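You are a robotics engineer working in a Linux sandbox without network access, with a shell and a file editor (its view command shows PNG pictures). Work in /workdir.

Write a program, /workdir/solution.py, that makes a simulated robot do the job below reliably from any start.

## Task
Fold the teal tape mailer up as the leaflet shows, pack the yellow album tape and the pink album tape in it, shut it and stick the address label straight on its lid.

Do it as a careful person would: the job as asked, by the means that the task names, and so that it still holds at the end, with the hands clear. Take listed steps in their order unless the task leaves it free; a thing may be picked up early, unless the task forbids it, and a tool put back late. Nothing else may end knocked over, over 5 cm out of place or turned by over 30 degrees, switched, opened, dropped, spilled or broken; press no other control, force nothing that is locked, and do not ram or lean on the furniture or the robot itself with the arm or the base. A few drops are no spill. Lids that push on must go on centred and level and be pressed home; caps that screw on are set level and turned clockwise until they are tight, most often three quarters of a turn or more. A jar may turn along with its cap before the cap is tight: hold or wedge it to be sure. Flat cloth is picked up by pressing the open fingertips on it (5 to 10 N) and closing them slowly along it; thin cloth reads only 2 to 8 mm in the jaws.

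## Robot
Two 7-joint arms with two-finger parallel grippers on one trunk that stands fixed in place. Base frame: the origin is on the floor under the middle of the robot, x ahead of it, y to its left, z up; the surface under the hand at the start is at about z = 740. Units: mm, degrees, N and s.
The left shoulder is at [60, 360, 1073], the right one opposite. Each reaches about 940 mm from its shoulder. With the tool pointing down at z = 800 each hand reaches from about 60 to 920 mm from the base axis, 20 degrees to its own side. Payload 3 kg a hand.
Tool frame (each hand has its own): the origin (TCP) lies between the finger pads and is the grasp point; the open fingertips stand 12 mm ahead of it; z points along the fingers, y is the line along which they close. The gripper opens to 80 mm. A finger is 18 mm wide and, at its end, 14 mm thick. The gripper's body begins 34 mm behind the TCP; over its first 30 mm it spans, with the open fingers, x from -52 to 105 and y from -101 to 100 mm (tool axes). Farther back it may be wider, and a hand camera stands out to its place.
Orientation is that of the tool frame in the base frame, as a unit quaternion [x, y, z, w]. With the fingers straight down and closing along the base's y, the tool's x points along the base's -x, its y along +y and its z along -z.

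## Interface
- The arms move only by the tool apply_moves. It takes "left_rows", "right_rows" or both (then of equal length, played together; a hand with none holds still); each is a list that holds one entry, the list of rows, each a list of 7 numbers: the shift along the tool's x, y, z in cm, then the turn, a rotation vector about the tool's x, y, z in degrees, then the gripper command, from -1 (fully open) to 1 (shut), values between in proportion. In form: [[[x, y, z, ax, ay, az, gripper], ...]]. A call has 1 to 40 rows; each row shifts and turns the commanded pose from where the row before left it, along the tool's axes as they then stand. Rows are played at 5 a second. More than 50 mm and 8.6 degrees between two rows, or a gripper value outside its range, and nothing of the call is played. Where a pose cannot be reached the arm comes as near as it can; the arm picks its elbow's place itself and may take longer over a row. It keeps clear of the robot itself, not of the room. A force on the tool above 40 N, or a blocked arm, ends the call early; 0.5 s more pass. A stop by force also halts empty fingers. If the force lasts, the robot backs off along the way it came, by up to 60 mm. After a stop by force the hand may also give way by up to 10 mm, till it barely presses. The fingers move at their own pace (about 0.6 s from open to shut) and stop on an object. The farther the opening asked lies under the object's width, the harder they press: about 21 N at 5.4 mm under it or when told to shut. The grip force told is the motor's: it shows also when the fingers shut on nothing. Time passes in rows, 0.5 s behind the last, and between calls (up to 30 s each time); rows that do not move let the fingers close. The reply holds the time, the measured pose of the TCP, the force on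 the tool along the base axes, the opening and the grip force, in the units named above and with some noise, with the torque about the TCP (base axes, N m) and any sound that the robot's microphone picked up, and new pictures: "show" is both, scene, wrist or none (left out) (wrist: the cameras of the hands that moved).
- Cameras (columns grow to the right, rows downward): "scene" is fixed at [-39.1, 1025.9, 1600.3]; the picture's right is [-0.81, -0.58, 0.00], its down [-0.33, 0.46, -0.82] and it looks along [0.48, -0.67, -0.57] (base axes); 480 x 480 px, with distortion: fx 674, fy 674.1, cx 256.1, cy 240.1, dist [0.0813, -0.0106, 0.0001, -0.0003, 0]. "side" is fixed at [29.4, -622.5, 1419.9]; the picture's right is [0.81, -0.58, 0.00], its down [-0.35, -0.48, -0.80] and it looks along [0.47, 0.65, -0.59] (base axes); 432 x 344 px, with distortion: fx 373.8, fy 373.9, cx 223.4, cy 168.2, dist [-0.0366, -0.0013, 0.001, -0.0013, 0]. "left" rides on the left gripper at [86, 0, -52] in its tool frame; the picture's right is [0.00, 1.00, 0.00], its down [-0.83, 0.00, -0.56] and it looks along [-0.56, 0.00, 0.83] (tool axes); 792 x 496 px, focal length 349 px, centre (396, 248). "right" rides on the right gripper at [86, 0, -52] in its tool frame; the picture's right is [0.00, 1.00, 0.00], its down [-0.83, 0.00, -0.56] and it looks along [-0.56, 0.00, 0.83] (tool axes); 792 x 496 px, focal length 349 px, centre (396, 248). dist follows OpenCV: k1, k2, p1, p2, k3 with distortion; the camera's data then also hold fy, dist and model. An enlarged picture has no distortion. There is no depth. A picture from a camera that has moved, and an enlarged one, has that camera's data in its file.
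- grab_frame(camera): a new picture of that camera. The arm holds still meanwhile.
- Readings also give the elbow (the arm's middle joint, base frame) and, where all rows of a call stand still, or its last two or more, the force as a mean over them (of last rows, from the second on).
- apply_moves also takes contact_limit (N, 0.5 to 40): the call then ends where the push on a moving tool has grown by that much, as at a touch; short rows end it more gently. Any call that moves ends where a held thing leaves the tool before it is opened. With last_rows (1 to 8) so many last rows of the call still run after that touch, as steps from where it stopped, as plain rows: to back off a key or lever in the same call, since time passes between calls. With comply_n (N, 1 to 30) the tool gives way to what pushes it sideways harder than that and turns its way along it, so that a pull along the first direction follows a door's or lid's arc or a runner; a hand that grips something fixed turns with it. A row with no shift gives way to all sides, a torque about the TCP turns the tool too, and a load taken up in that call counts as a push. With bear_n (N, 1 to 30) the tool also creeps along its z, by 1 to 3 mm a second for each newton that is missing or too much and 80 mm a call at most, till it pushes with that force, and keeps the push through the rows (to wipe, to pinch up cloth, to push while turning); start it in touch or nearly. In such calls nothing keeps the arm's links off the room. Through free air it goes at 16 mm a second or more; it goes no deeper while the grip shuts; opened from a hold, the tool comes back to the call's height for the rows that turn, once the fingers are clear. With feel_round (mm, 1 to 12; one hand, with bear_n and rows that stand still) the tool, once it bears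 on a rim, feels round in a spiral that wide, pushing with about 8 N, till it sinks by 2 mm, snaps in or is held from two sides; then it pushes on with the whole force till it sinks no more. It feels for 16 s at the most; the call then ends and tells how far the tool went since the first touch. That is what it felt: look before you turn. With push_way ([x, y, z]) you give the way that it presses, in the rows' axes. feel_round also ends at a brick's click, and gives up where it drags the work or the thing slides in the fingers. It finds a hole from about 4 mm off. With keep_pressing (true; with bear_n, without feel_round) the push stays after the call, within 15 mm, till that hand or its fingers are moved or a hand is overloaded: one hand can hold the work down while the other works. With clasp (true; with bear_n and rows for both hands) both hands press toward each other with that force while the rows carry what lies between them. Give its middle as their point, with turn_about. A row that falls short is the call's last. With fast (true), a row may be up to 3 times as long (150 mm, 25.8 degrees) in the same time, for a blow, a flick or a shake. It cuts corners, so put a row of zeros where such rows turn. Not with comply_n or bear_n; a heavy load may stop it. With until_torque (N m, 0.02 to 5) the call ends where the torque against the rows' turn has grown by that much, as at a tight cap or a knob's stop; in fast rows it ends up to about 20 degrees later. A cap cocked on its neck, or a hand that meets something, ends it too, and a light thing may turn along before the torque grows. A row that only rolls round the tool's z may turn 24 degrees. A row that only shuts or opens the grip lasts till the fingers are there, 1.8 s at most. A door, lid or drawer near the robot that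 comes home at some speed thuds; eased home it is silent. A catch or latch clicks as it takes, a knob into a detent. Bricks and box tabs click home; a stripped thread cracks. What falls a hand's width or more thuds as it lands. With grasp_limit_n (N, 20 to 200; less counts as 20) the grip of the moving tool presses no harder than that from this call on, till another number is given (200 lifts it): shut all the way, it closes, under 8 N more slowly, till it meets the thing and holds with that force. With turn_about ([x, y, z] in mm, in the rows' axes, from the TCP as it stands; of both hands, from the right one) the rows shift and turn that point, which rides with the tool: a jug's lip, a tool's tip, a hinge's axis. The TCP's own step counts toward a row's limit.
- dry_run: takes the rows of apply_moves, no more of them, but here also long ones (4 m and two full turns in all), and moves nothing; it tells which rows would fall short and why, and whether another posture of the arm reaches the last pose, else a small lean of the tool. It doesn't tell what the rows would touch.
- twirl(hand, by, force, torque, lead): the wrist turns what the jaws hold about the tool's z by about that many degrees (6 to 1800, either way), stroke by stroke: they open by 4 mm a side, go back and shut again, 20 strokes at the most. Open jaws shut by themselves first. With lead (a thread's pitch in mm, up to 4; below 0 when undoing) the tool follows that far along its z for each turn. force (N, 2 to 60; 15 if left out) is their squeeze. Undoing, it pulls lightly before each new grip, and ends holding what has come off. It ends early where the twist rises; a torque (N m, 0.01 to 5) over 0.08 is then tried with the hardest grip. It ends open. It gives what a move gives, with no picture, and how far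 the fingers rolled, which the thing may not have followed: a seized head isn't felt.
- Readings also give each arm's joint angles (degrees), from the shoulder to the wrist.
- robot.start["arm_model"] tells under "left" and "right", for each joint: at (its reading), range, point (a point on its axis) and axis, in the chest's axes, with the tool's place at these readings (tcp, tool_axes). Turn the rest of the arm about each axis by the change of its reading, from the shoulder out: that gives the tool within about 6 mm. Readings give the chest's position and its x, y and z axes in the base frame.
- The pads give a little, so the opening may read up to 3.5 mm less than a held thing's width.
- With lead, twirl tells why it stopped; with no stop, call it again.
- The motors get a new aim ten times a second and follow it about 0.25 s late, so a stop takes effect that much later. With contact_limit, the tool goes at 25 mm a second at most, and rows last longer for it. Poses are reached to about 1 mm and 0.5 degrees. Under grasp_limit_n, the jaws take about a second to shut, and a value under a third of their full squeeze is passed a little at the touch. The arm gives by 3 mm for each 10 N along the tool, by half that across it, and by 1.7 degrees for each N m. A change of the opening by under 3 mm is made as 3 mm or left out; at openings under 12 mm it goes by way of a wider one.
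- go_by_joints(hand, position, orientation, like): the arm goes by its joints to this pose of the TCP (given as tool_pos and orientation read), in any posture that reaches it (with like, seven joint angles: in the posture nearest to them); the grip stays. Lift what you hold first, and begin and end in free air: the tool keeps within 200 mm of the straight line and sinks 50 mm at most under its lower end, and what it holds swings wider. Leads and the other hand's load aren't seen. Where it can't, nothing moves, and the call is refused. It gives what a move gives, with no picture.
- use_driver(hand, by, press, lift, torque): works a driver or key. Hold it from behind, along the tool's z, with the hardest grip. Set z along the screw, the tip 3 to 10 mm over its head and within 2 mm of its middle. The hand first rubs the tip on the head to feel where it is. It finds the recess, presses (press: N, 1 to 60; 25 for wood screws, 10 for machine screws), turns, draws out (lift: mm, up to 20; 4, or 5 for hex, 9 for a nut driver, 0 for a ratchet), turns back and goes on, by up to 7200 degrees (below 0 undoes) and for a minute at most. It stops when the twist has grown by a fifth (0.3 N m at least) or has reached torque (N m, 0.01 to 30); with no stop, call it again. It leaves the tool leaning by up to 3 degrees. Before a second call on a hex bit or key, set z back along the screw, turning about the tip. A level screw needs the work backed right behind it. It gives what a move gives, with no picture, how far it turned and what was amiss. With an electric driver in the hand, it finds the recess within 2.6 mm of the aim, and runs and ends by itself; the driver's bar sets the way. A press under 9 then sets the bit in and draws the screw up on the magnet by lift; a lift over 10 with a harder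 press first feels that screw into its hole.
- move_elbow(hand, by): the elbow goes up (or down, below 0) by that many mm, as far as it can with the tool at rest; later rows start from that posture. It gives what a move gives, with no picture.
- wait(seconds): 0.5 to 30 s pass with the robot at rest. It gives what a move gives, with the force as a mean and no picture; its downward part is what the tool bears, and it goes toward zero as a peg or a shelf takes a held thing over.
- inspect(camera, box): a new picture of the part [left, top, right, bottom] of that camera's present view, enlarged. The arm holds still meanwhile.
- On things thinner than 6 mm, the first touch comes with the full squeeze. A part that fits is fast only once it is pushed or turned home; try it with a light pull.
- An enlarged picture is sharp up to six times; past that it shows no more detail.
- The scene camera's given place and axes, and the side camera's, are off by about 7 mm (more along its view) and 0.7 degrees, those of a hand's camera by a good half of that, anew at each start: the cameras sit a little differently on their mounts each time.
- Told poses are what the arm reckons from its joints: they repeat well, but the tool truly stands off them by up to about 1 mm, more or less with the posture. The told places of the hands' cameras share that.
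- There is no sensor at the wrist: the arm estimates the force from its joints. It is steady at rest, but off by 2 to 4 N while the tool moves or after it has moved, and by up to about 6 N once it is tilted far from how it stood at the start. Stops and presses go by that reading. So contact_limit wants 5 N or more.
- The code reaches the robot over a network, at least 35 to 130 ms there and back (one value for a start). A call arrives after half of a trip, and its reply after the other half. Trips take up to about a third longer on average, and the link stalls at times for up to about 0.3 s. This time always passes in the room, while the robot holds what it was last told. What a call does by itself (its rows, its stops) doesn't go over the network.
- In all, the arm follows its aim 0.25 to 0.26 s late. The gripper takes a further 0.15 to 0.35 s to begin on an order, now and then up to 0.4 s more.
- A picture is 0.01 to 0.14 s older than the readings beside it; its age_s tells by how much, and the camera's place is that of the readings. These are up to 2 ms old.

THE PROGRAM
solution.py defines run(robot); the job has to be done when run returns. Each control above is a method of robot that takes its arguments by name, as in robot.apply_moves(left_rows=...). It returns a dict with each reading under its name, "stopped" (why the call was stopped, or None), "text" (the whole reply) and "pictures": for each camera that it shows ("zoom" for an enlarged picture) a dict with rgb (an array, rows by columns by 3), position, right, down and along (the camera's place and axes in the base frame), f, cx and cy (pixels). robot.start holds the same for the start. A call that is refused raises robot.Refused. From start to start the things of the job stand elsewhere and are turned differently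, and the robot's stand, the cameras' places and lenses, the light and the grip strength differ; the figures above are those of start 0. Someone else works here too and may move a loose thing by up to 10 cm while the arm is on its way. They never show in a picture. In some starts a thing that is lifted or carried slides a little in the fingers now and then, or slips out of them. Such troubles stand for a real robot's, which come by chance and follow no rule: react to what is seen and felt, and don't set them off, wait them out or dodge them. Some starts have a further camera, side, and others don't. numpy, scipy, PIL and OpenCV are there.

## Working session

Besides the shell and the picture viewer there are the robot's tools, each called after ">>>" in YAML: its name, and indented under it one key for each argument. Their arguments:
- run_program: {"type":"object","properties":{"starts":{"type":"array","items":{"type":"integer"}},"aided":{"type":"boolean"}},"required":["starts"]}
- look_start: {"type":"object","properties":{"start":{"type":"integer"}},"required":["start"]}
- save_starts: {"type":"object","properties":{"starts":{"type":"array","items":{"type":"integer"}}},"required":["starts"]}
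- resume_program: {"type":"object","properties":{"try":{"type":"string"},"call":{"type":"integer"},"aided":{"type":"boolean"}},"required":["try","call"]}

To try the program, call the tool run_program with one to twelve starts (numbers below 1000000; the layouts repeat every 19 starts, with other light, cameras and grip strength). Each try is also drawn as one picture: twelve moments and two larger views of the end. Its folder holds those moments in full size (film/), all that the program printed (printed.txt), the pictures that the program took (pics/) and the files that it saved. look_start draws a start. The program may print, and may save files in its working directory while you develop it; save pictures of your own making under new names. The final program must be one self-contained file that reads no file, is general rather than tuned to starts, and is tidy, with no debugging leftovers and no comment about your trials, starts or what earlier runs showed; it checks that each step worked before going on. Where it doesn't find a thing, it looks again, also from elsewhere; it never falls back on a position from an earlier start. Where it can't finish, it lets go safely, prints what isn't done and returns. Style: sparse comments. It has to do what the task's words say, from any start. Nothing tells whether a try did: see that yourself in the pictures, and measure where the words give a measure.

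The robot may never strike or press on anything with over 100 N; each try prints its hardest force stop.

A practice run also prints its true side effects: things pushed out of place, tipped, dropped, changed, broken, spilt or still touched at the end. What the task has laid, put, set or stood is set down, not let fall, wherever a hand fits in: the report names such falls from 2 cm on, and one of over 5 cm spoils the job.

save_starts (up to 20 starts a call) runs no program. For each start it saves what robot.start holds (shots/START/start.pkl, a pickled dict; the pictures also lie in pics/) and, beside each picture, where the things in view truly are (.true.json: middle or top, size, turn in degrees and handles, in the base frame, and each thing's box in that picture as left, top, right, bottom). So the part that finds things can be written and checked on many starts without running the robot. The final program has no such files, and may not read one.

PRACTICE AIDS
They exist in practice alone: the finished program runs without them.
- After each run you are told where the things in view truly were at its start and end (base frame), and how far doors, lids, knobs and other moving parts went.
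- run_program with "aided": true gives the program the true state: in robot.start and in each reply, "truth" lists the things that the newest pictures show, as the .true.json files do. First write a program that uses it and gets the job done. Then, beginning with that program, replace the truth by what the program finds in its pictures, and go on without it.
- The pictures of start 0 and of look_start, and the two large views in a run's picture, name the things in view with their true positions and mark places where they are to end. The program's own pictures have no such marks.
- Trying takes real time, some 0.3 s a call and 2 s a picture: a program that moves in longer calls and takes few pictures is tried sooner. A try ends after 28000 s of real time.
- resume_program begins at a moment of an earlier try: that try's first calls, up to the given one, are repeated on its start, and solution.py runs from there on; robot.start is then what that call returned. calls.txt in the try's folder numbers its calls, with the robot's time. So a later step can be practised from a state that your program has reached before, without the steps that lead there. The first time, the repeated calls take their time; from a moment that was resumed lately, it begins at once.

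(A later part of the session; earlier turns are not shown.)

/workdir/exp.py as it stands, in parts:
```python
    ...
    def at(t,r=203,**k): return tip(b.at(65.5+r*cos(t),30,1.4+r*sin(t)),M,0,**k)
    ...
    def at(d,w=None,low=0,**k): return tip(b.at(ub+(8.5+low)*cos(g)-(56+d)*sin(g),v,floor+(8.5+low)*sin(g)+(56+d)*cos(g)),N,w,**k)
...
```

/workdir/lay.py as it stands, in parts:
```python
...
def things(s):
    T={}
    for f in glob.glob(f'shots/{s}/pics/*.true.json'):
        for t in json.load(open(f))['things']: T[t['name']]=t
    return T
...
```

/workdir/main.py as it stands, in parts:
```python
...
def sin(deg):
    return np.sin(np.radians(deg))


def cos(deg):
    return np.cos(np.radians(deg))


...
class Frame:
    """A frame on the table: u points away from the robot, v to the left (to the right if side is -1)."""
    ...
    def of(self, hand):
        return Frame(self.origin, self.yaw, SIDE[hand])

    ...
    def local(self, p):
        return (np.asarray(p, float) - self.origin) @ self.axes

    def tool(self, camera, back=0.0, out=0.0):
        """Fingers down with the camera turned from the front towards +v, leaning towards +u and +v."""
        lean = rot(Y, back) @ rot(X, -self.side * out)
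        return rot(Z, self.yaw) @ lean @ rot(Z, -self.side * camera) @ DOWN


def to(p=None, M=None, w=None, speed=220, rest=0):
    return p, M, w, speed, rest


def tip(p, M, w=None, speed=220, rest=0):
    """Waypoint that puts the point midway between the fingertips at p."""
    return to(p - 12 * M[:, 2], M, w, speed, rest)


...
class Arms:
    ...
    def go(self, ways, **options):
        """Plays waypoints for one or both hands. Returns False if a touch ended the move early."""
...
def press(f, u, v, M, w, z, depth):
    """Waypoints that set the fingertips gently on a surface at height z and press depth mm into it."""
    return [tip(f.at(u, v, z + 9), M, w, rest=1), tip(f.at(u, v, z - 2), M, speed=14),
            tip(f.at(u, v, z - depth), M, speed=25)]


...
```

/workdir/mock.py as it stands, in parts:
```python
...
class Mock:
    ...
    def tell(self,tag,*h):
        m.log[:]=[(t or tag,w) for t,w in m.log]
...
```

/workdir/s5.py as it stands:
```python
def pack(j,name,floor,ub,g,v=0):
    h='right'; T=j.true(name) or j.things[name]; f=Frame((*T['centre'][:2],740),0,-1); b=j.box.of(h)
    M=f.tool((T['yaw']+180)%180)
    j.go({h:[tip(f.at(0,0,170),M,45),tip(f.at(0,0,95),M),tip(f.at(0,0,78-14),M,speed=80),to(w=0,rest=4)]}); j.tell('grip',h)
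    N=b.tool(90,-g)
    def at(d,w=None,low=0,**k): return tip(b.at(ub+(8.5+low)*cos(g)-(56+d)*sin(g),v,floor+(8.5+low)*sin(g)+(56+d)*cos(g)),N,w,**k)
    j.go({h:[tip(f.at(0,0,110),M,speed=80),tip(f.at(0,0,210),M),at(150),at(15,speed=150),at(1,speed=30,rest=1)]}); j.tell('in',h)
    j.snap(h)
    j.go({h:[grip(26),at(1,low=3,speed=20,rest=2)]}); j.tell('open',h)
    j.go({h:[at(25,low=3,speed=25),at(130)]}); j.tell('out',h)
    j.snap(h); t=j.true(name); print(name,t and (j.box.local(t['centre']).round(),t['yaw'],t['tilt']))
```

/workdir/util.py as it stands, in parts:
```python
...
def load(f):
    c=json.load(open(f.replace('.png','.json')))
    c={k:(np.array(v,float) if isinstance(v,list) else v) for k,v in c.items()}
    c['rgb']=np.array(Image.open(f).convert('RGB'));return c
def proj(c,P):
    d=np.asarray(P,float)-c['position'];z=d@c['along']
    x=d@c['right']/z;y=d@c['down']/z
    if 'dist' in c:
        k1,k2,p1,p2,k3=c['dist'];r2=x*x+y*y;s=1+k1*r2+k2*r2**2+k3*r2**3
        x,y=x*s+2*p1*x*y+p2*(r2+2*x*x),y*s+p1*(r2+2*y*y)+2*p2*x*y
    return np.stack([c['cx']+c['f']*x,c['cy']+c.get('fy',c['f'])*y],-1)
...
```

```bash
cd /workdir
python3 - <<'EOF'
from lay import things
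for s in range(19):
    T=things(s)
    l=T.get('address label'); f=T.get('label feeder')
    print(s, l and (l['centre'],l['yaw'],l['size'],l['tilt']), f and (f['centre'],f['yaw'],f['size']))
print(things(0)['address label']); print(things(0)['label feeder'])
EOF
cat > e1.py <<'EOF'
def experiment(j):
    j.box=Frame((469,29,740),0); h='right'; a=j.box.of(h)
    j.go({h:[tip(a.at(0,110,100),a.tool(90,0,43),speed=60),tip(a.at(-20,170,200),a.tool(70,0,20))]})
    f=Frame((470,382,740),5); h='left'
    j.go({h:[tip(j.box.at(-50,100,220),j.box.tool(30)),tip(f.at(-40,0,170),f.tool(0))]}); j.snap(h); j.mark('look')
    j.go({h:[tip(f.at(-70,0,110),f.tool(0,-35))]}); j.snap(h)
    j.go({h:[tip(f.at(-30,-30,130),f.tool(60,0,30))]}); j.snap(h)
    j.snap('scene')
EOF
cat s1.py s2.py s3.py s4.py s5.py s6.py s7.py e1.py > exp.py; python3 mk.py 65 shut
```

```text
0 ([470.0, 382.0, 815.0], -85.0, [60.0, 90.0, 0.0], 0) ([508.0, 385.0, 777.0], -85.0, [120.0, 118.0, 75.0])
1 ([562.0, 399.0, 815.0], -76.0, [60.0, 90.0, 0.0], 0) ([599.0, 407.0, 777.0], -76.0, [120.0, 118.0, 75.0])
2 ([462.0, 330.0, 815.0], -60.0, [60.0, 90.0, 0.0], 0) None
3 ([374.0, 387.0, 815.0], -125.0, [60.0, 90.0, 0.0], 0) None
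4 ([415.0, 279.0, 815.0], -87.0, [60.0, 90.0, 0.0], 0) None
5 ([355.0, 348.0, 815.0], -74.0, [60.0, 90.0, 0.0], 0) ([392.0, 358.0, 777.0], -74.0, [120.0, 118.0, 75.0])
6 ([482.0, 345.0, 815.0], -93.0, [60.0, 90.0, 0.0], 0) ([520.0, 343.0, 777.0], -93.0, [120.0, 118.0, 75.0])
7 ([498.0, 280.0, 815.0], -104.0, [60.0, 90.0, 0.0], 0) ([535.0, 271.0, 777.0], -104.0, [120.0, 118.0, 75.0])
8 ([394.0, 393.0, 815.0], -93.0, [60.0, 90.0, 0.0], 0) None
9 ([395.0, 273.0, 815.0], -90.0, [60.0, 90.0, 0.0], 0) None
10 ([546.0, 353.0, 815.0], -122.0, [60.0, 90.0, 0.0], 0) ([578.0, 333.0, 777.0], -122.0, [120.0, 118.0, 75.0])
11 ([489.0, 433.0, 815.0], -112.0, [60.0, 90.0, 0.0], 0) None
12 ([545.0, 454.0, 815.0], -82.0, [60.0, 90.0, 0.0], 0) ([583.0, 459.0, 777.0], -82.0, [120.0, 118.0, 75.0])
13 ([460.0, 348.0, 815.0], -95.0, [60.0, 90.0, 0.0], 0) None
14 ([405.0, 247.0, 815.0], -102.0, [60.0, 90.0, 0.0], 0) None
15 ([274.0, 281.0, 815.0], -69.0, [60.0, 90.0, 0.0], 0) None
16 ([343.0, 410.0, 815.0], -93.0, [60.0, 90.0, 0.0], 0) ([380.0, 408.0, 777.0], -93.0, [120.0, 118.0, 75.0])
17 ([428.0, 400.0, 815.0], -96.0, [60.0, 90.0, 0.0], 0) None
18 ([462.0, 344.0, 815.0], -112.0, [60.0, 90.0, 0.0], 0) ([497.0, 329.0, 777.0], -112.0, [120.0, 118.0, 75.0])
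{'name': 'address label', 'centre': [470.0, 382.0, 815.0], 'size': [60.0, 90.0, 0.0], 'yaw': -85.0, 'tilt': 0, 'foot_top_z': [814.0, 816.0], 'box': [644, 0, 740, 20]}
{'name': 'label feeder', 'centre': [508.0, 385.0, 777.0], 'size': [120.0, 118.0, 75.0], 'yaw': -85.0, 'tilt': 0, 'foot_top_z': [740.0, 815.0], 'box': [549, 0, 780, 103]}
resume 065_start0 206
```

>>> resume_program:
  try: "065_start0"
  call: 206
  aided: true

```text
start 0: the program ran to its end; ended at 440 s after 8 calls; force stops 0; side effects: none; picture: runs/066_start0/film.png
truly, at the start (base frame, mm): teal tape mailer middle [568.0, 45.0, 741.0], turned -91.0 degrees; yellow album tape middle [468.0, -349.0, 783.0], turned -136.0 degrees; teal tape mailer inside top [572.0, 45.0, 743.0], turned -91.0 degrees; pink album tape middle [516.0, -400.0, 783.0], turned -136.0 degrees; address label middle [470.0, 382.0, 815.0], turned -85.0 degrees; teal tape mailer left wall top middle [572.0, 198.0, 741.0], turned to 0.0 degrees (shut 90.0, open 0.0); teal tape mailer left outer wall middle [571.0, 164.0, 741.0], turned to -0.0 degrees (shut 90.0, open 0.0); teal tape mailer left inner wall middle [573.0, 231.0, 741.0], turned to 0.0 degrees (shut 90.0, open 0.0); teal tape mailer left back ear middle [657.0, 153.0, 741.0], turned to 0.0 degrees (shut 90.0, open 0.0); teal tape mailer left front ear middle [485.0, 156.0, 741.0], turned to -0.0 degrees (shut 90.0, open 0.0); tape holder middle [492.0, -375.0, 751.0], turned -136.0 degrees; teal tape mailer left lid wing middle [744.0, 140.0, 741.0], turned to 0.0 degrees (shut 90.0, open 0.0); mailer leaflet middle [766.0, 390.0, 873.0], turned -88.0 degrees; teal tape mailer back wall middle [656.0, 43.0, 741.0], turned to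 -0.0 degrees (shut 90.0, open 0.0); label feeder middle [508.0, 385.0, 777.0], turned -85.0 degrees; teal tape mailer front wall middle [482.0, 47.0, 741.0], turned to 0.0 degrees (shut 90.0, open 0.0)
truly, at the end (base frame, mm): teal tape mailer middle [469.0, 29.0, 741.0], turned -90.0 degrees; address label middle [470.0, 382.0, 815.0], turned -85.0 degrees; label feeder middle [508.0, 385.0, 777.0], turned -85.0 degrees; teal tape mailer right wall top middle [469.0, -56.0, 803.0], turned to 88.3 degrees (shut 90.0, open 0.0); teal tape mailer right outer wall middle [469.0, -60.0, 772.0], turned to 89.5 degrees (shut 90.0, open 0.0); teal tape mailer right lid wing middle [470.0, -44.0, 778.0], turned to 100.8 degrees (shut 90.0, open 0.0); teal tape mailer right inner wall middle [469.0, -52.0, 773.0], turned to 91.0 degrees (shut 90.0, open 0.0); teal tape mailer lid middle [469.0, 29.0, 800.0], turned to 91.5 degrees (shut 90.0, open 0.0); teal tape mailer front wall middle [412.0, 29.0, 772.0], turned to 89.4 degrees (shut 90.0, open 0.0); teal tape mailer tuck flap middle [415.0, 29.0, 771.0], turned to 88.1 degrees (shut 90.0, open 0.0); teal tape mailer left wall top middle [469.0, 114.0, 803.0], turned to 87.8 degrees (shut 90.0, open 0.0); teal tape mailer back wall middle [525.0, 29.0, 772.0], turned to 90.9 degrees (shut 90.0, open 0.0); teal tape mailer left outer wall middle [469.0, 117.0, 772.0], turned to 89.5 degrees (shut 90.0, open 0.0); teal tape mailer left inner wall middle [469.0, 110.0, 773.0], turned to 91.5 degrees (shut 90.0, open 0.0); tape holder middle [492.0, -375.0, 751.0], turned -136.0 degrees; mailer leaflet middle [766.0, 405.0, 873.0], turned -88.0 degrees
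truly, parts that move: teal tape mailer left wall top turns from 90 (shut) to 0 (open) degrees: 0 at the start, 0 to 87.8 on the way, 87.8 at the end; teal tape mailer left outer wall turns from 90 (shut) to 0 (open) degrees: -0 at the start, -0 to 89.5 on the way, 89.5 at the end; teal tape mailer left inner wall turns from 90 (shut) to 0 (open) degrees: 0 at the start, 0 to 91.5 on the way, 91.5 at the end; teal tape mailer left back ear turns from 90 (shut) to 0 (open) degrees: 0 at the start, 0 to 89.5 on the way, 89.5 at the end; teal tape mailer left front ear turns from 90 (shut) to 0 (open) degrees: -0 at the start, -0 to -0 on the way, -0 at the end; teal tape mailer left lid wing turns from 90 (shut) to 0 (open) degrees: 0 at the start, 0 to 92.9 on the way, 92.9 at the end; teal tape mailer back wall turns from 90 (shut) to 0 (open) degrees: -0 at the start, -0 to 90.9 on the way, 90.9 at the end; teal tape mailer front wall turns from 90 (shut) to 0 (open) degrees: 0 at the start, 0 to 89.5 on the way, 89.4 at the end
[ck look #209]
```

```bash
cd /workdir; ls runs/066_start0/pics; cat mont.py; python3 - <<'EOF'
import cv2,glob,numpy as np
F=sorted(glob.glob('runs/066_start0/pics/*.png'))
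ims=[cv2.imread(f) for f in F[-4:]]
ims=[cv2.resize(i,(792,496)) if i.shape[1]!=792 else i for i in ims]
cv2.imwrite('v/m.png',np.vstack([np.hstack(ims[:2]),np.hstack(ims[2:])]))
EOF
```

```text
269_left.json
269_left.png
271_left.json
271_left.png
273_left.json
273_left.png
274_scene.json
274_scene.png
import sys
from PIL import Image, ImageDraw
def mont(files,out,cols,w):
    ims=[Image.open(f).convert('RGB') for f in files]
    ims=[i.resize((w,int(i.height*w/i.width)),Image.LANCZOS) for i in ims]
    h=max(i.height for i in ims)
    rows=(len(ims)+cols-1)//cols
    M=Image.new('RGB',(cols*w,rows*h))
    d=ImageDraw.Draw(M)
    for k,i in enumerate(ims):
        M.paste(i,((k%cols)*w,(k//cols)*h))
        d.text(((k%cols)*w+3,(k//cols)*h+3),files[k][-34:],fill=(255,255,0))
    M.save(out)
if __name__=='__main__':
    mont(sys.argv[4:],sys.argv[1],int(sys.argv[2]),int(sys.argv[3]))
```

View /workdir/v/m.png

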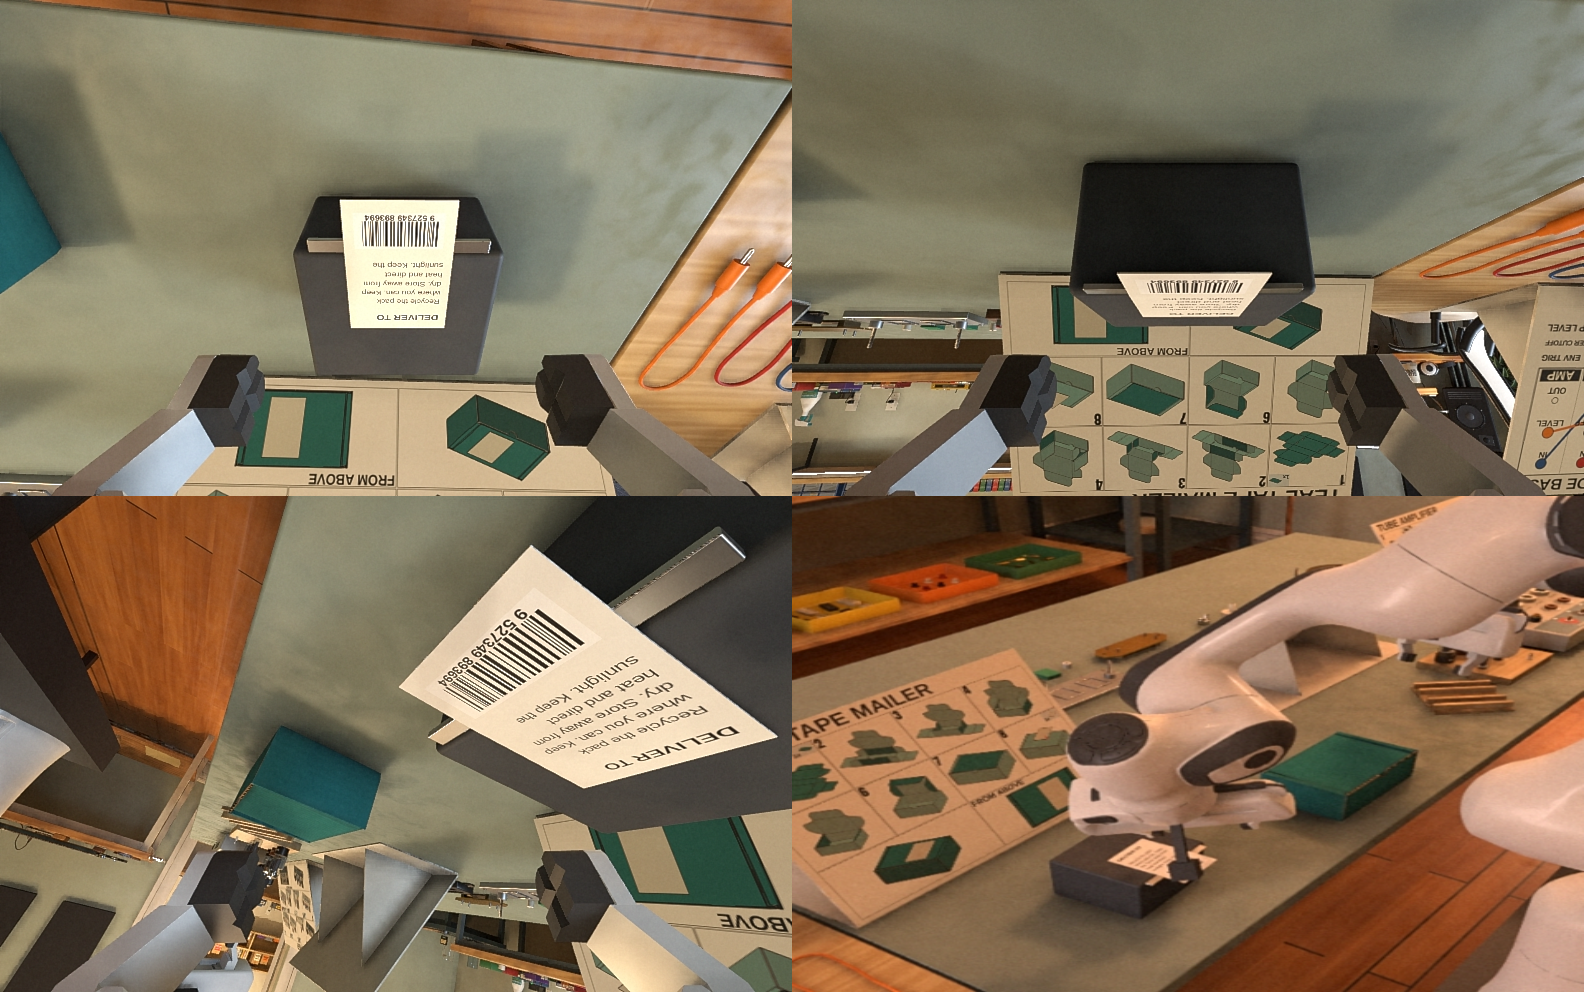

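```bash
cd /workdir; cat util.py; python3 - <<'EOF'
import cv2,numpy as np,json
from lay import things
im=cv2.imread('runs/066_start0/pics/269_left.png')
a=cv2.resize(im[370:496,200:620][::-1,::-1],None,fx=3.5,fy=3.5,interpolation=cv2.INTER_CUBIC)
im=cv2.imread('runs/066_start0/pics/273_left.png')
b=cv2.resize(im[30:300,380:792],None,fx=3.5,fy=3.5,interpolation=cv2.INTER_CUBIC)
w=min(a.shape[1],b.shape[1])
cv2.imwrite('v/m.png',np.vstack([a[:,:w],b[:,:w]]))
for s in (0,1,2,3): print(things(s).get('mailer leaflet'))
EOF
```

```text
import json,numpy as np,cv2
from PIL import Image
def load(f):
    c=json.load(open(f.replace('.png','.json')))
    c={k:(np.array(v,float) if isinstance(v,list) else v) for k,v in c.items()}
    c['rgb']=np.array(Image.open(f).convert('RGB'));return c
def proj(c,P):
    d=np.asarray(P,float)-c['position'];z=d@c['along']
    x=d@c['right']/z;y=d@c['down']/z
    if 'dist' in c:
        k1,k2,p1,p2,k3=c['dist'];r2=x*x+y*y;s=1+k1*r2+k2*r2**2+k3*r2**3
        x,y=x*s+2*p1*x*y+p2*(r2+2*x*x),y*s+p1*(r2+2*y*y)+2*p2*x*y
    return np.stack([c['cx']+c['f']*x,c['cy']+c.get('fy',c['f'])*y],-1)
def ray(c,u,v): return c['along']+c['right']*(u-c['cx'])/c['f']+c['down']*(v-c['cy'])/c['f']
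def back(c,u,v,z):
    d=ray(c,u,v);return c['position']+d*(z-c['position'][2])/d[2]
{'name': 'mailer leaflet', 'centre': [766.0, 390.0, 873.0], 'size': [420.0, 193.0, 265.0], 'yaw': -88.0, 'tilt': 0, 'foot_top_z': [740.0, 1005.0], 'box': [386, 179, 792, 496]}
None
None
{'name': 'mailer leaflet', 'centre': [650.0, 381.0, 873.0], 'size': [420.0, 193.0, 265.0], 'yaw': -89.0, 'tilt': 0, 'foot_top_z': [740.0, 1005.0], 'box': [387, 87, 792, 425]}
```

View /workdir/v/m.png

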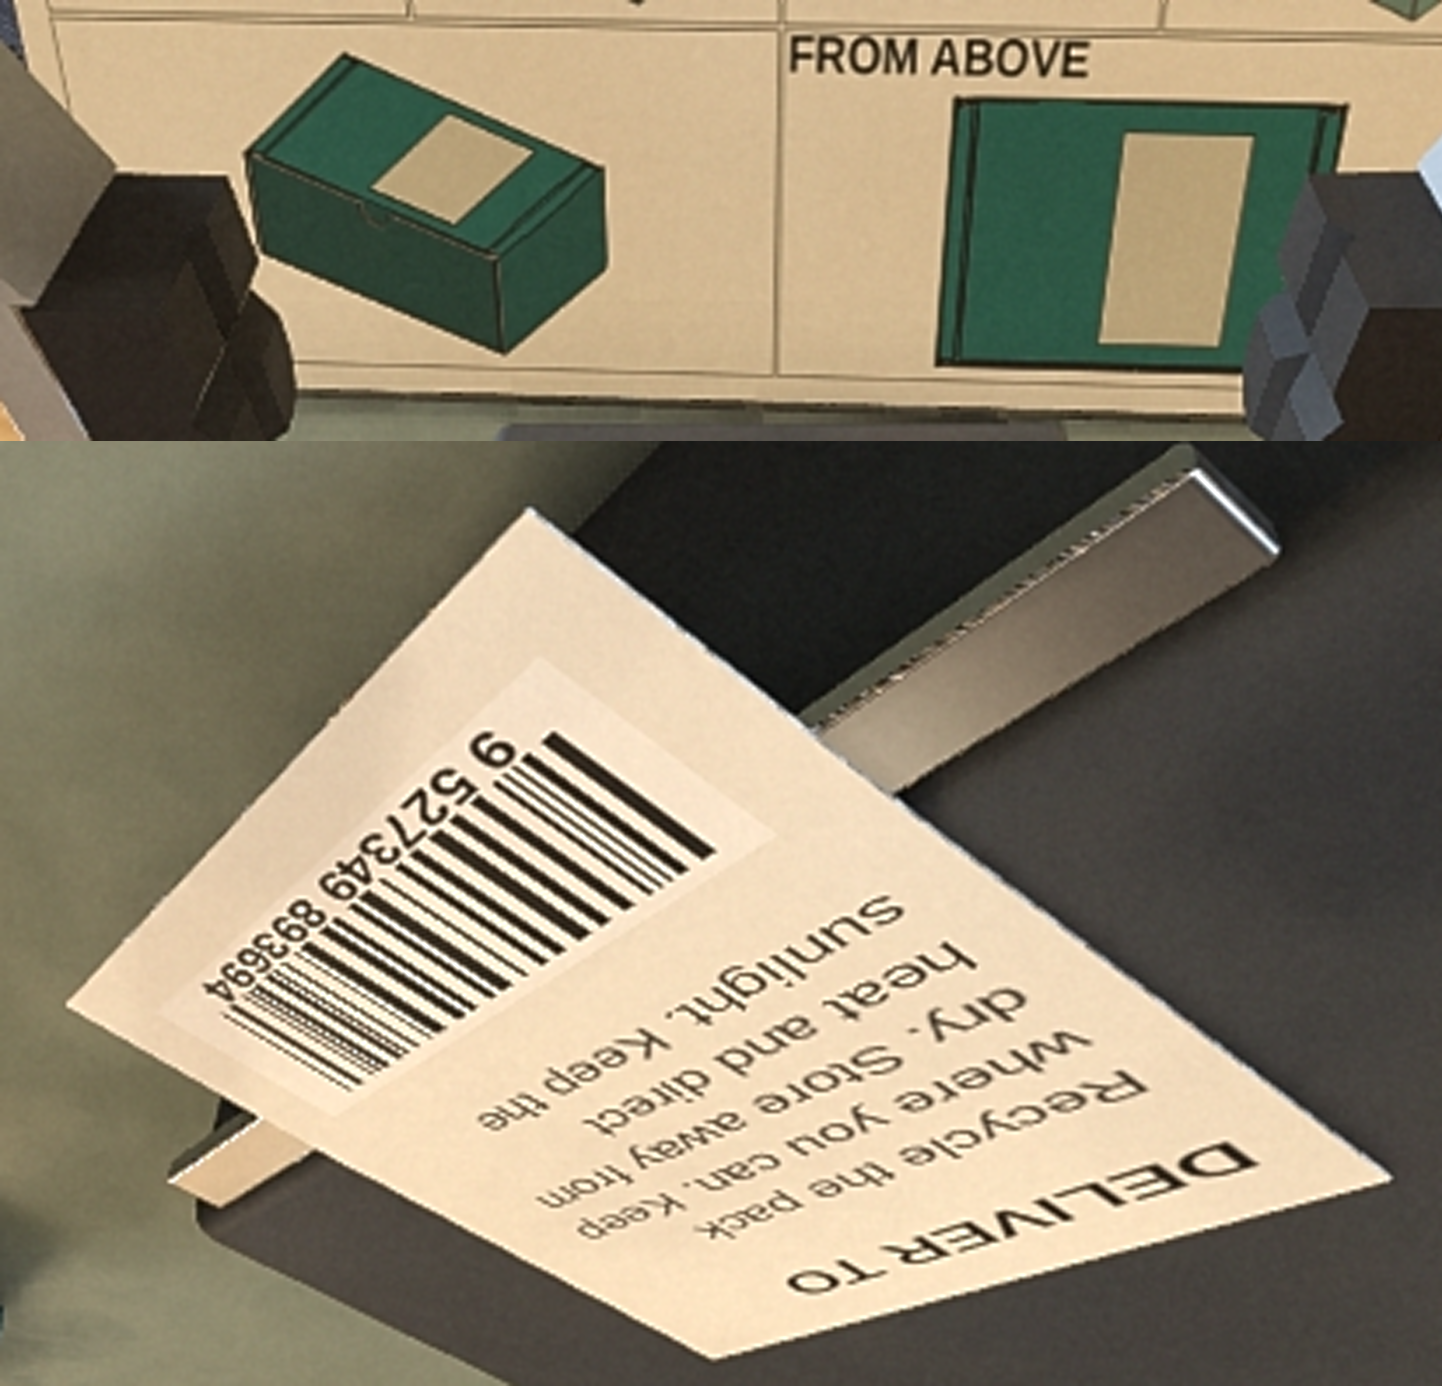

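```bash
cd /workdir; python3 - <<'EOF'
import cv2,numpy as np,json,glob
from lay import things
from util import *
H=cv2.getPerspectiveTransform(np.float32([(955,98),(1348,104),(1305,372),(937,365)]),np.float32([(58,89.4),(58,-89.4),(-58,-89.4),(-58,89.4)]))
print(cv2.perspectiveTransform(np.float32([[(1124,133),(1254,136),(1220,347),(1100,344)]]),H))
out=[]
for s in range(19):
    L=things(s).get('mailer leaflet')
    if not L: continue
    c=load(glob.glob(f'shots/{s}/pics/*scene.png')[0])
    a=np.radians(L['yaw']); r=np.array([np.cos(a),np.sin(a),0]); b=np.array([-np.sin(a),np.cos(a),0])
    o=np.array([*L['centre'][:2],742])-b*96; up=(b*193+[0,0,265])/328
    X,Y=np.meshgrid(np.arange(-220,220),np.arange(140,-20,-1)); P=o+X[...,None]*r+Y[...,None]*up
    q=proj(c,P).astype(np.float32); im=cv2.remap(c['rgb'],q[...,0],q[...,1],cv2.INTER_CUBIC); cv2.putText(im,str(s),(5,20),0,0.7,(255,255,0)); out.append(im)
while len(out)%3: out.append(out[0]*0)
cv2.imwrite('v/m.png',np.vstack([np.hstack(out[i:i+3]) for i in range(0,len(out),3)])[...,::-1])
EOF
```

```text
[[[ 44.747116  10.675436]
  [ 44.35386  -48.920288]
  [-47.27679  -46.703857]
  [-46.931297  11.237692]]]
```

View /workdir/v/m.png

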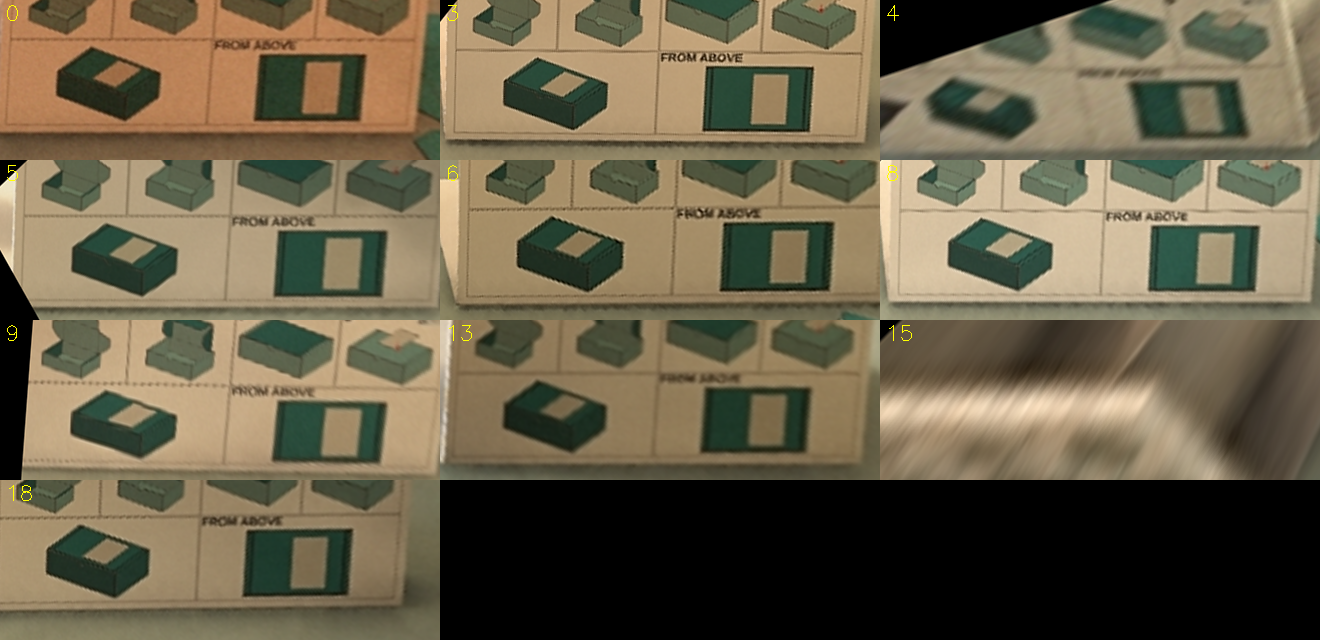

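```bash
cd /workdir
cat > s8.py <<'EOF'
def lab(j,tag,f):
    t=j.true('address label'); j.tell(tag,'left')
    if t: print('   ',f.local(t['centre']).round(),t['yaw']+90-f.yaw,t['tilt'],t['size'],np.array(t['foot_top_z'])-740)
def take_label(j,f):
    h='left'; M=f.tool(90,-45)
    def at(d,w=None,**k): return tip(f.at(-31,0,75)-d*M[:,2],M,w,**k)
    j.go({h:[tip(f.at(-70,0,170),f.tool(70,-20),30),at(50),at(0,speed=60,rest=1)]}); lab(j,'at',f); j.snap(h)
    j.go({h:[to(w=0,rest=4)]}); lab(j,'pinch',f); j.snap(h); j.mark('lp')
    for u,z in ((-29,87),(-22,105),(-14,125),(-10,150),(-10,185)):
        j.go({h:[tip(f.at(u,0,z),M,speed=40,rest=1)]}); lab(j,f'z{z}',f); j.snap(h)
    j.mark('label')
EOF
cat > e1.py <<'EOF'
def experiment(j):
    j.quiet=('right','left','front','back','lid','tuck')
    take_label(j,Frame((470,382,740),5))
EOF
cat s1.py s2.py s3.py s4.py s5.py s6.py s7.py s8.py e1.py > exp.py; python3 mk.py 66 look
```

```text
resume 066_start0 209
```

>>> resume_program:
  try: "066_start0"
  call: 209
  aided: true

```text
start 0: the program ran to its end; ended at 450 s after 14 calls; force stops 0; side effects: order label is still touched; picture: runs/067_start0/film.png
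truly, at the start (base frame, mm): teal tape mailer middle [568.0, 45.0, 741.0], turned -91.0 degrees; yellow album tape middle [468.0, -349.0, 783.0], turned -136.0 degrees; teal tape mailer inside top [572.0, 45.0, 743.0], turned -91.0 degrees; pink album tape middle [516.0, -400.0, 783.0], turned -136.0 degrees; address label middle [470.0, 382.0, 815.0], turned -85.0 degrees; teal tape mailer left wall top middle [572.0, 198.0, 741.0], turned to 0.0 degrees (shut 90.0, open 0.0); teal tape mailer left outer wall middle [571.0, 164.0, 741.0], turned to -0.0 degrees (shut 90.0, open 0.0); teal tape mailer left inner wall middle [573.0, 231.0, 741.0], turned to 0.0 degrees (shut 90.0, open 0.0); teal tape mailer left back ear middle [657.0, 153.0, 741.0], turned to 0.0 degrees (shut 90.0, open 0.0); teal tape mailer left front ear middle [485.0, 156.0, 741.0], turned to -0.0 degrees (shut 90.0, open 0.0); tape holder middle [492.0, -375.0, 751.0], turned -136.0 degrees; teal tape mailer left lid wing middle [744.0, 140.0, 741.0], turned to 0.0 degrees (shut 90.0, open 0.0); mailer leaflet middle [766.0, 390.0, 873.0], turned -88.0 degrees; teal tape mailer back wall middle [656.0, 43.0, 741.0], turned to -0.0 degrees (shut 90.0, open 0.0); label feeder middle [508.0, 385.0, 777.0], turned -85.0 degrees; teal tape mailer front wall middle [482.0, 47.0, 741.0], turned to 0.0 degrees (shut 90.0, open 0.0)
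truly, at the end (base frame, mm): address label middle [479.0, 384.0, 902.0], turned -85.0 degrees; label feeder middle [507.0, 385.0, 777.0], turned -85.0 degrees; teal tape mailer right wall top middle [469.0, -56.0, 803.0], turned to 88.3 degrees (shut 90.0, open 0.0); teal tape mailer right outer wall middle [469.0, -60.0, 772.0], turned to 89.5 degrees (shut 90.0, open 0.0); teal tape mailer right lid wing middle [470.0, -44.0, 778.0], turned to 100.8 degrees (shut 90.0, open 0.0); teal tape mailer lid middle [469.0, 29.0, 800.0], turned to 91.5 degrees (shut 90.0, open 0.0); teal tape mailer front wall middle [412.0, 29.0, 772.0], turned to 89.4 degrees (shut 90.0, open 0.0); teal tape mailer tuck flap middle [415.0, 29.0, 771.0], turned to 88.1 degrees (shut 90.0, open 0.0); teal tape mailer back wall middle [525.0, 29.0, 772.0], turned to 90.9 degrees (shut 90.0, open 0.0); teal tape mailer left wall top middle [469.0, 114.0, 803.0], turned to 87.8 degrees (shut 90.0, open 0.0); teal tape mailer left outer wall middle [469.0, 117.0, 772.0], turned to 89.5 degrees (shut 90.0, open 0.0); tape holder middle [492.0, -375.0, 751.0], turned -136.0 degrees; teal tape mailer left inner wall middle [469.0, 110.0, 773.0], turned to 91.5 degrees (shut 90.0, open 0.0); mailer leaflet middle [766.0, 405.0, 873.0], turned -88.0 degrees; orange mini plug middle [501.0, 666.0, 745.0], turned -90.0 degrees; orange mini cable middle [598.0, 685.0, 742.0]
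truly, parts that move: teal tape mailer left wall top turns from 90 (shut) to 0 (open) degrees: 0 at the start, 0 to 87.8 on the way, 87.8 at the end; teal tape mailer left outer wall turns from 90 (shut) to 0 (open) degrees: -0 at the start, -0 to 89.5 on the way, 89.5 at the end; teal tape mailer left inner wall turns from 90 (shut) to 0 (open) degrees: 0 at the start, 0 to 91.5 on the way, 91.5 at the end; teal tape mailer left back ear turns from 90 (shut) to 0 (open) degrees: 0 at the start, 0 to 0 on the way, 0 at the end; teal tape mailer left front ear turns from 90 (shut) to 0 (open) degrees: -0 at the start, -0 to 89.5 on the way, 89.5 at the end; teal tape mailer left lid wing turns from 90 (shut) to 0 (open) degrees: 0 at the start, 0 to 92.9 on the way, 92.9 at the end; teal tape mailer back wall turns from 90 (shut) to 0 (open) degrees: -0 at the start, -0 to 90.9 on the way, 90.9 at the end; teal tape mailer front wall turns from 90 (shut) to 0 (open) degrees: 0 at the start, 0 to 89.4 on the way, 89.4 at the end
at #210 t440 L(-29.1,349.0,75.2) F(-1,-1,2) w29.7 box(0,0,1) y0 t0 lwt=88
    [ 0.  0. 75.] 0.0 0 [60.0, 90.0, 0.0] [74. 76.]
pinch #212 t442 L(-28.4,349.4,79.6) F(0,-1,12) w5.5 box(0,0,1) y0 t0 lwt=88
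    [ 1. -0. 82.] 0.0 0 [60.0, 90.0, 0.0] [75. 89.]
[ck lp #213]
z87 #214 t443 L(-27.2,349.8,86.6) F(-1,-0,2) w0.6 box(0,0,1) y0 t0 lwt=88
    [ 1.  1. 87.] 0.0 2 [60.0, 90.0, 0.0] [75. 98.]
z105 #216 t445 L(-20.2,350.3,105.1) F(-1,-1,3) w0.4 box(0,0,1) y0 t0 lwt=88
    [ 6.  0. 96.] 0.0 26 [60.0, 90.0, 0.0] [ 75. 116.]
z125 #218 t446 L(-11.9,350.8,124.4) F(-3,-1,2) w0.4 box(0,0,1) y0 t0 lwt=88
    [  9.   0. 106.] 0.0 43 [60.0, 90.0, 0.0] [ 75. 136.]
z150 #220 t448 L(-8.1,351.9,149.8) F(-2,-1,2) w0.4 box(0,0,1) y0 t0 lwt=88
    [  9.   1. 127.] 0.0 50 [60.0, 90.0, 0.0] [ 93. 161.]
z185 #222 t450 L(-8.1,351.2,184.7) F(-1,-1,1) w0.4 box(0,0,1) y0 t0 lwt=88
    [  9.   1. 162.] 0.0 50 [60.0, 90.0, 0.0] [128. 196.]
[ck label #223]
```

```bash
cd /workdir; python3 mont.py v/m.png 3 520 $(ls runs/067_start0/pics/*left.png | tail -7 | head -5) $(ls runs/067_start0/pics/*left.png | tail -1)
```

```text
(no output)
```

View /workdir/v/m.png

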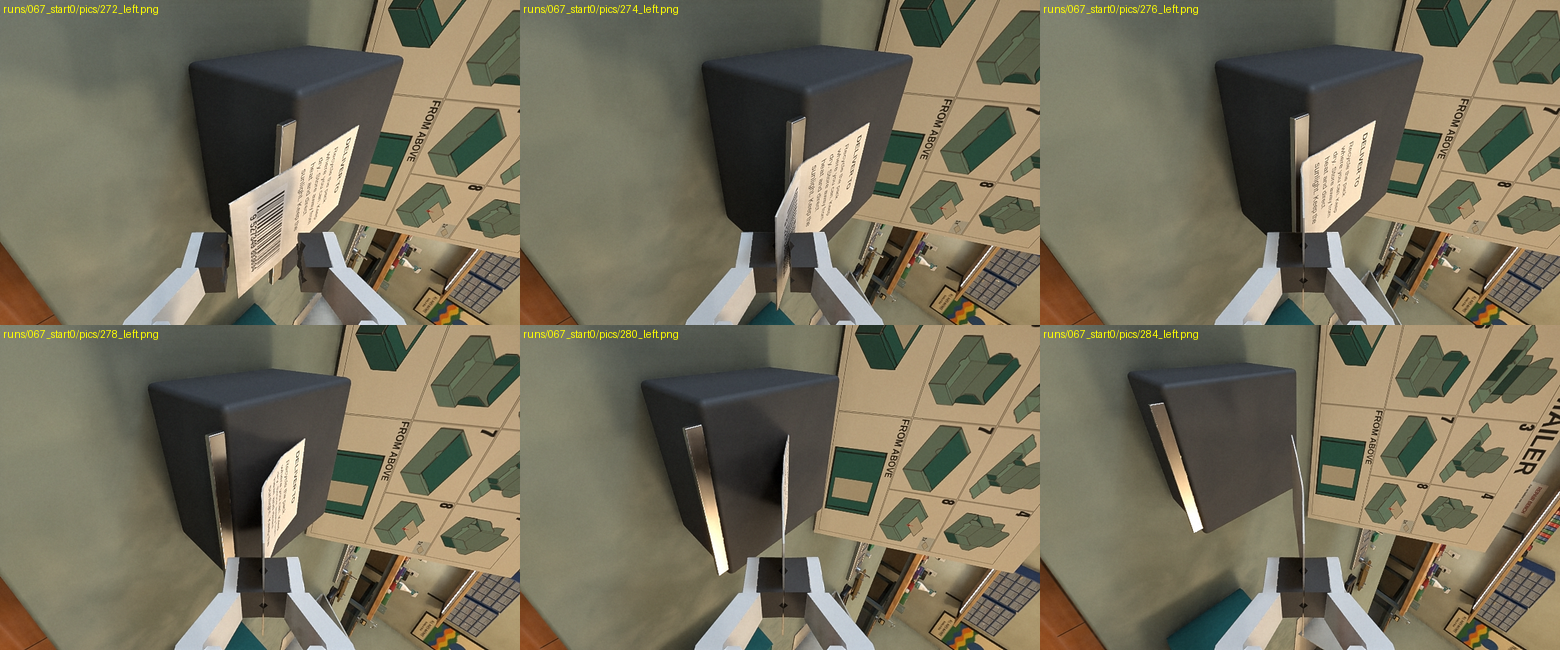

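```bash
cd /workdir
cat >> s8.py <<'EOF'
def stick(j):
    h,g='left','right'; f=Frame(j.box.at(-1,-18.5,61.5),j.box.yaw); M=f.tool(90,-45); b=f.of(g); N=b.tool(0,30)
    F=Frame(f.origin*[1,1,0]+[0,0,740],f.yaw)
    j.go({h:[tip(f.at(-5,0,110),M),tip(f.at(-5,0,66),M,speed=80,rest=1)],g:[tip(b.at(110,60,120),N,0)]}); lab(j,'over',F); j.snap(g)
    for u,z in ((-6,55),(-17,32),(-25.6,12)):
        j.go({h:[tip(f.at(u,0,z),M,speed=30,rest=1)]}); lab(j,f'z{z}',F)
    j.go({g:[tip(b.at(60,0,50),N)]+press(b,17,0,N,0,4.5,4)}); j.tell('hold',g); j.mark('laid'); j.snap(h)
    j.go({h:[tip(f.at(-25.6+7,0,12+7),M,20,speed=14,rest=1)]}); lab(j,'open',F); j.snap(h)
    j.go({h:[tip(f.at(-25.6+7-15,0,12+7),M,speed=20,rest=1)]}); lab(j,'back',F); j.snap(h)
    j.go({h:[tip(f.at(-60,0,30),M,speed=40),tip(f.at(-100,100,120),f.tool(70,-20))]}); lab(j,'away',F)
    N=b.tool(0)
    j.go({g:[tip(b.at(17,0,25),N)]})
    for u in (30,0,-30):
        j.go({g:press(b,u,0,N,0,0,4)+[to(rest=2)]}); j.tell('press',g); lab(j,'p',F)
        j.go({g:[tip(b.at(u,0,12),N,speed=60)]})
    j.go({g:[tip(b.at(0,0,100),N)]}); j.snap(g); lab(j,'end',F)
EOF
cat > e1.py <<'EOF'
def experiment(j):
    stick(j)
EOF
cat s1.py s2.py s3.py s4.py s5.py s6.py s7.py s8.py e1.py > exp.py; python3 mk.py 67 label
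```

```text
resume 067_start0 223
```

>>> resume_program:
  try: "067_start0"
  call: 223
  aided: true

```text
start 0: the program ran to its end; ended at 459 s after 6 calls; force stops 1, the hardest at 43 N; side effects: order label is still touched; picture: runs/068_start0/film.png
truly, at the start (base frame, mm): teal tape mailer middle [568.0, 45.0, 741.0], turned -91.0 degrees; yellow album tape middle [468.0, -349.0, 783.0], turned -136.0 degrees; teal tape mailer inside top [572.0, 45.0, 743.0], turned -91.0 degrees; pink album tape middle [516.0, -400.0, 783.0], turned -136.0 degrees; address label middle [470.0, 382.0, 815.0], turned -85.0 degrees; teal tape mailer left wall top middle [572.0, 198.0, 741.0], turned to 0.0 degrees (shut 90.0, open 0.0); teal tape mailer left outer wall middle [571.0, 164.0, 741.0], turned to -0.0 degrees (shut 90.0, open 0.0); teal tape mailer left inner wall middle [573.0, 231.0, 741.0], turned to 0.0 degrees (shut 90.0, open 0.0); teal tape mailer left back ear middle [657.0, 153.0, 741.0], turned to 0.0 degrees (shut 90.0, open 0.0); teal tape mailer left front ear middle [485.0, 156.0, 741.0], turned to -0.0 degrees (shut 90.0, open 0.0); tape holder middle [492.0, -375.0, 751.0], turned -136.0 degrees; teal tape mailer left lid wing middle [744.0, 140.0, 741.0], turned to 0.0 degrees (shut 90.0, open 0.0); mailer leaflet middle [766.0, 390.0, 873.0], turned -88.0 degrees; teal tape mailer back wall middle [656.0, 43.0, 741.0], turned to -0.0 degrees (shut 90.0, open 0.0); label feeder middle [508.0, 385.0, 777.0], turned -85.0 degrees; teal tape mailer front wall middle [482.0, 47.0, 741.0], turned to 0.0 degrees (shut 90.0, open 0.0)
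truly, at the end (base frame, mm): address label middle [470.0, 10.0, 812.0], turned -90.0 degrees; teal tape mailer lid middle [463.0, 27.0, 800.0], turned to 91.3 degrees (shut 90.0, open 0.0); teal tape mailer front wall middle [405.0, 27.0, 772.0], turned to 89.2 degrees (shut 90.0, open 0.0); teal tape mailer back wall middle [518.0, 27.0, 772.0], turned to 91.1 degrees (shut 90.0, open 0.0); teal tape mailer right wall top middle [462.0, -58.0, 803.0], turned to 88.3 degrees (shut 90.0, open 0.0); teal tape mailer right inner wall middle [462.0, -55.0, 773.0], turned to 91.0 degrees (shut 90.0, open 0.0); teal tape mailer left wall top middle [462.0, 112.0, 803.0], turned to 87.8 degrees (shut 90.0, open 0.0); teal tape mailer left inner wall middle [462.0, 108.0, 773.0], turned to 91.5 degrees (shut 90.0, open 0.0); teal tape mailer left outer wall middle [462.0, 115.0, 772.0], turned to 89.6 degrees (shut 90.0, open 0.0); label feeder middle [507.0, 385.0, 777.0], turned -85.0 degrees; tape holder middle [492.0, -375.0, 751.0], turned -136.0 degrees
truly, parts that move: teal tape mailer left wall top turns from 90 (shut) to 0 (open) degrees: 0 at the start, 0 to 87.8 on the way, 87.8 at the end; teal tape mailer left outer wall turns from 90 (shut) to 0 (open) degrees: -0 at the start, -0 to 89.6 on the way, 89.6 at the end; teal tape mailer left inner wall turns from 90 (shut) to 0 (open) degrees: 0 at the start, 0 to 91.5 on the way, 91.5 at the end; teal tape mailer left back ear turns from 90 (shut) to 0 (open) degrees: 0 at the start, 0 to 0 on the way, 0 at the end; teal tape mailer left front ear turns from 90 (shut) to 0 (open) degrees: -0 at the start, -0 to 89.5 on the way, 89.5 at the end; teal tape mailer left lid wing turns from 90 (shut) to 0 (open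) degrees: 0 at the start, 0 to 92.9 on the way, 92.9 at the end; teal tape mailer back wall turns from 90 (shut) to 0 (open) degrees: -0 at the start, -0 to 91.1 on the way, 91.1 at the end; teal tape mailer front wall turns from 90 (shut) to 0 (open) degrees: 0 at the start, 0 to 89.4 on the way, 89.2 at the end
over #224 t453 L(-4.8,-19.8,125.6) F(-1,-2,4) w0.4 box(0,0,1) y0 t0 lwt=88
    [ 15.   0. 103.] 0.0 50 [60.0, 90.0, 0.0] [ 68. 137.]
z55 #226 t454 L(-6.0,-18.9,114.5) F(-1,-1,4) w0.4 box(0,0,1) y0 t0 llw=93 lwt=88 rlw=101
    [17.  2. 95.] 0.0 43 [60.0, 90.0, 0.0] [ 64. 126.]
z32 #227 t456 L(-16.6,-19.7,91.4) F(-1,-1,3) w0.4 box(0,0,1) y0 t0 llw=93 lwt=88 rlw=101
    [13.  0. 83.] 0.0 24 [60.0, 90.0, 0.0] [ 64. 102.]
z12 #228 t458 L(-25.5,-19.4,71.9) F(-0,1,3) w0.4 box(-4,-1,1) y0 t0 llw=93 lwt=88 rlw=101
    [ 5.  0. 72.] 0.0 2 [60.0, 90.0, 0.0] [61. 83.]
FAILED stopped in row 7 (right hand): the force on the tool passed its limit at 43 N (the readings are from after the stop) (hand on the other arm); the commanded pose is now the measured one
fail #229 t459 L(-29.0,-20.9,71.5) F(-0,0,2) w0.4 R(25.8,-17.1,92.9) F(1,-2,-1) w0.0 box(-7,-2,1) y0 t0 llw=93 lwt=88 rlw=101
```

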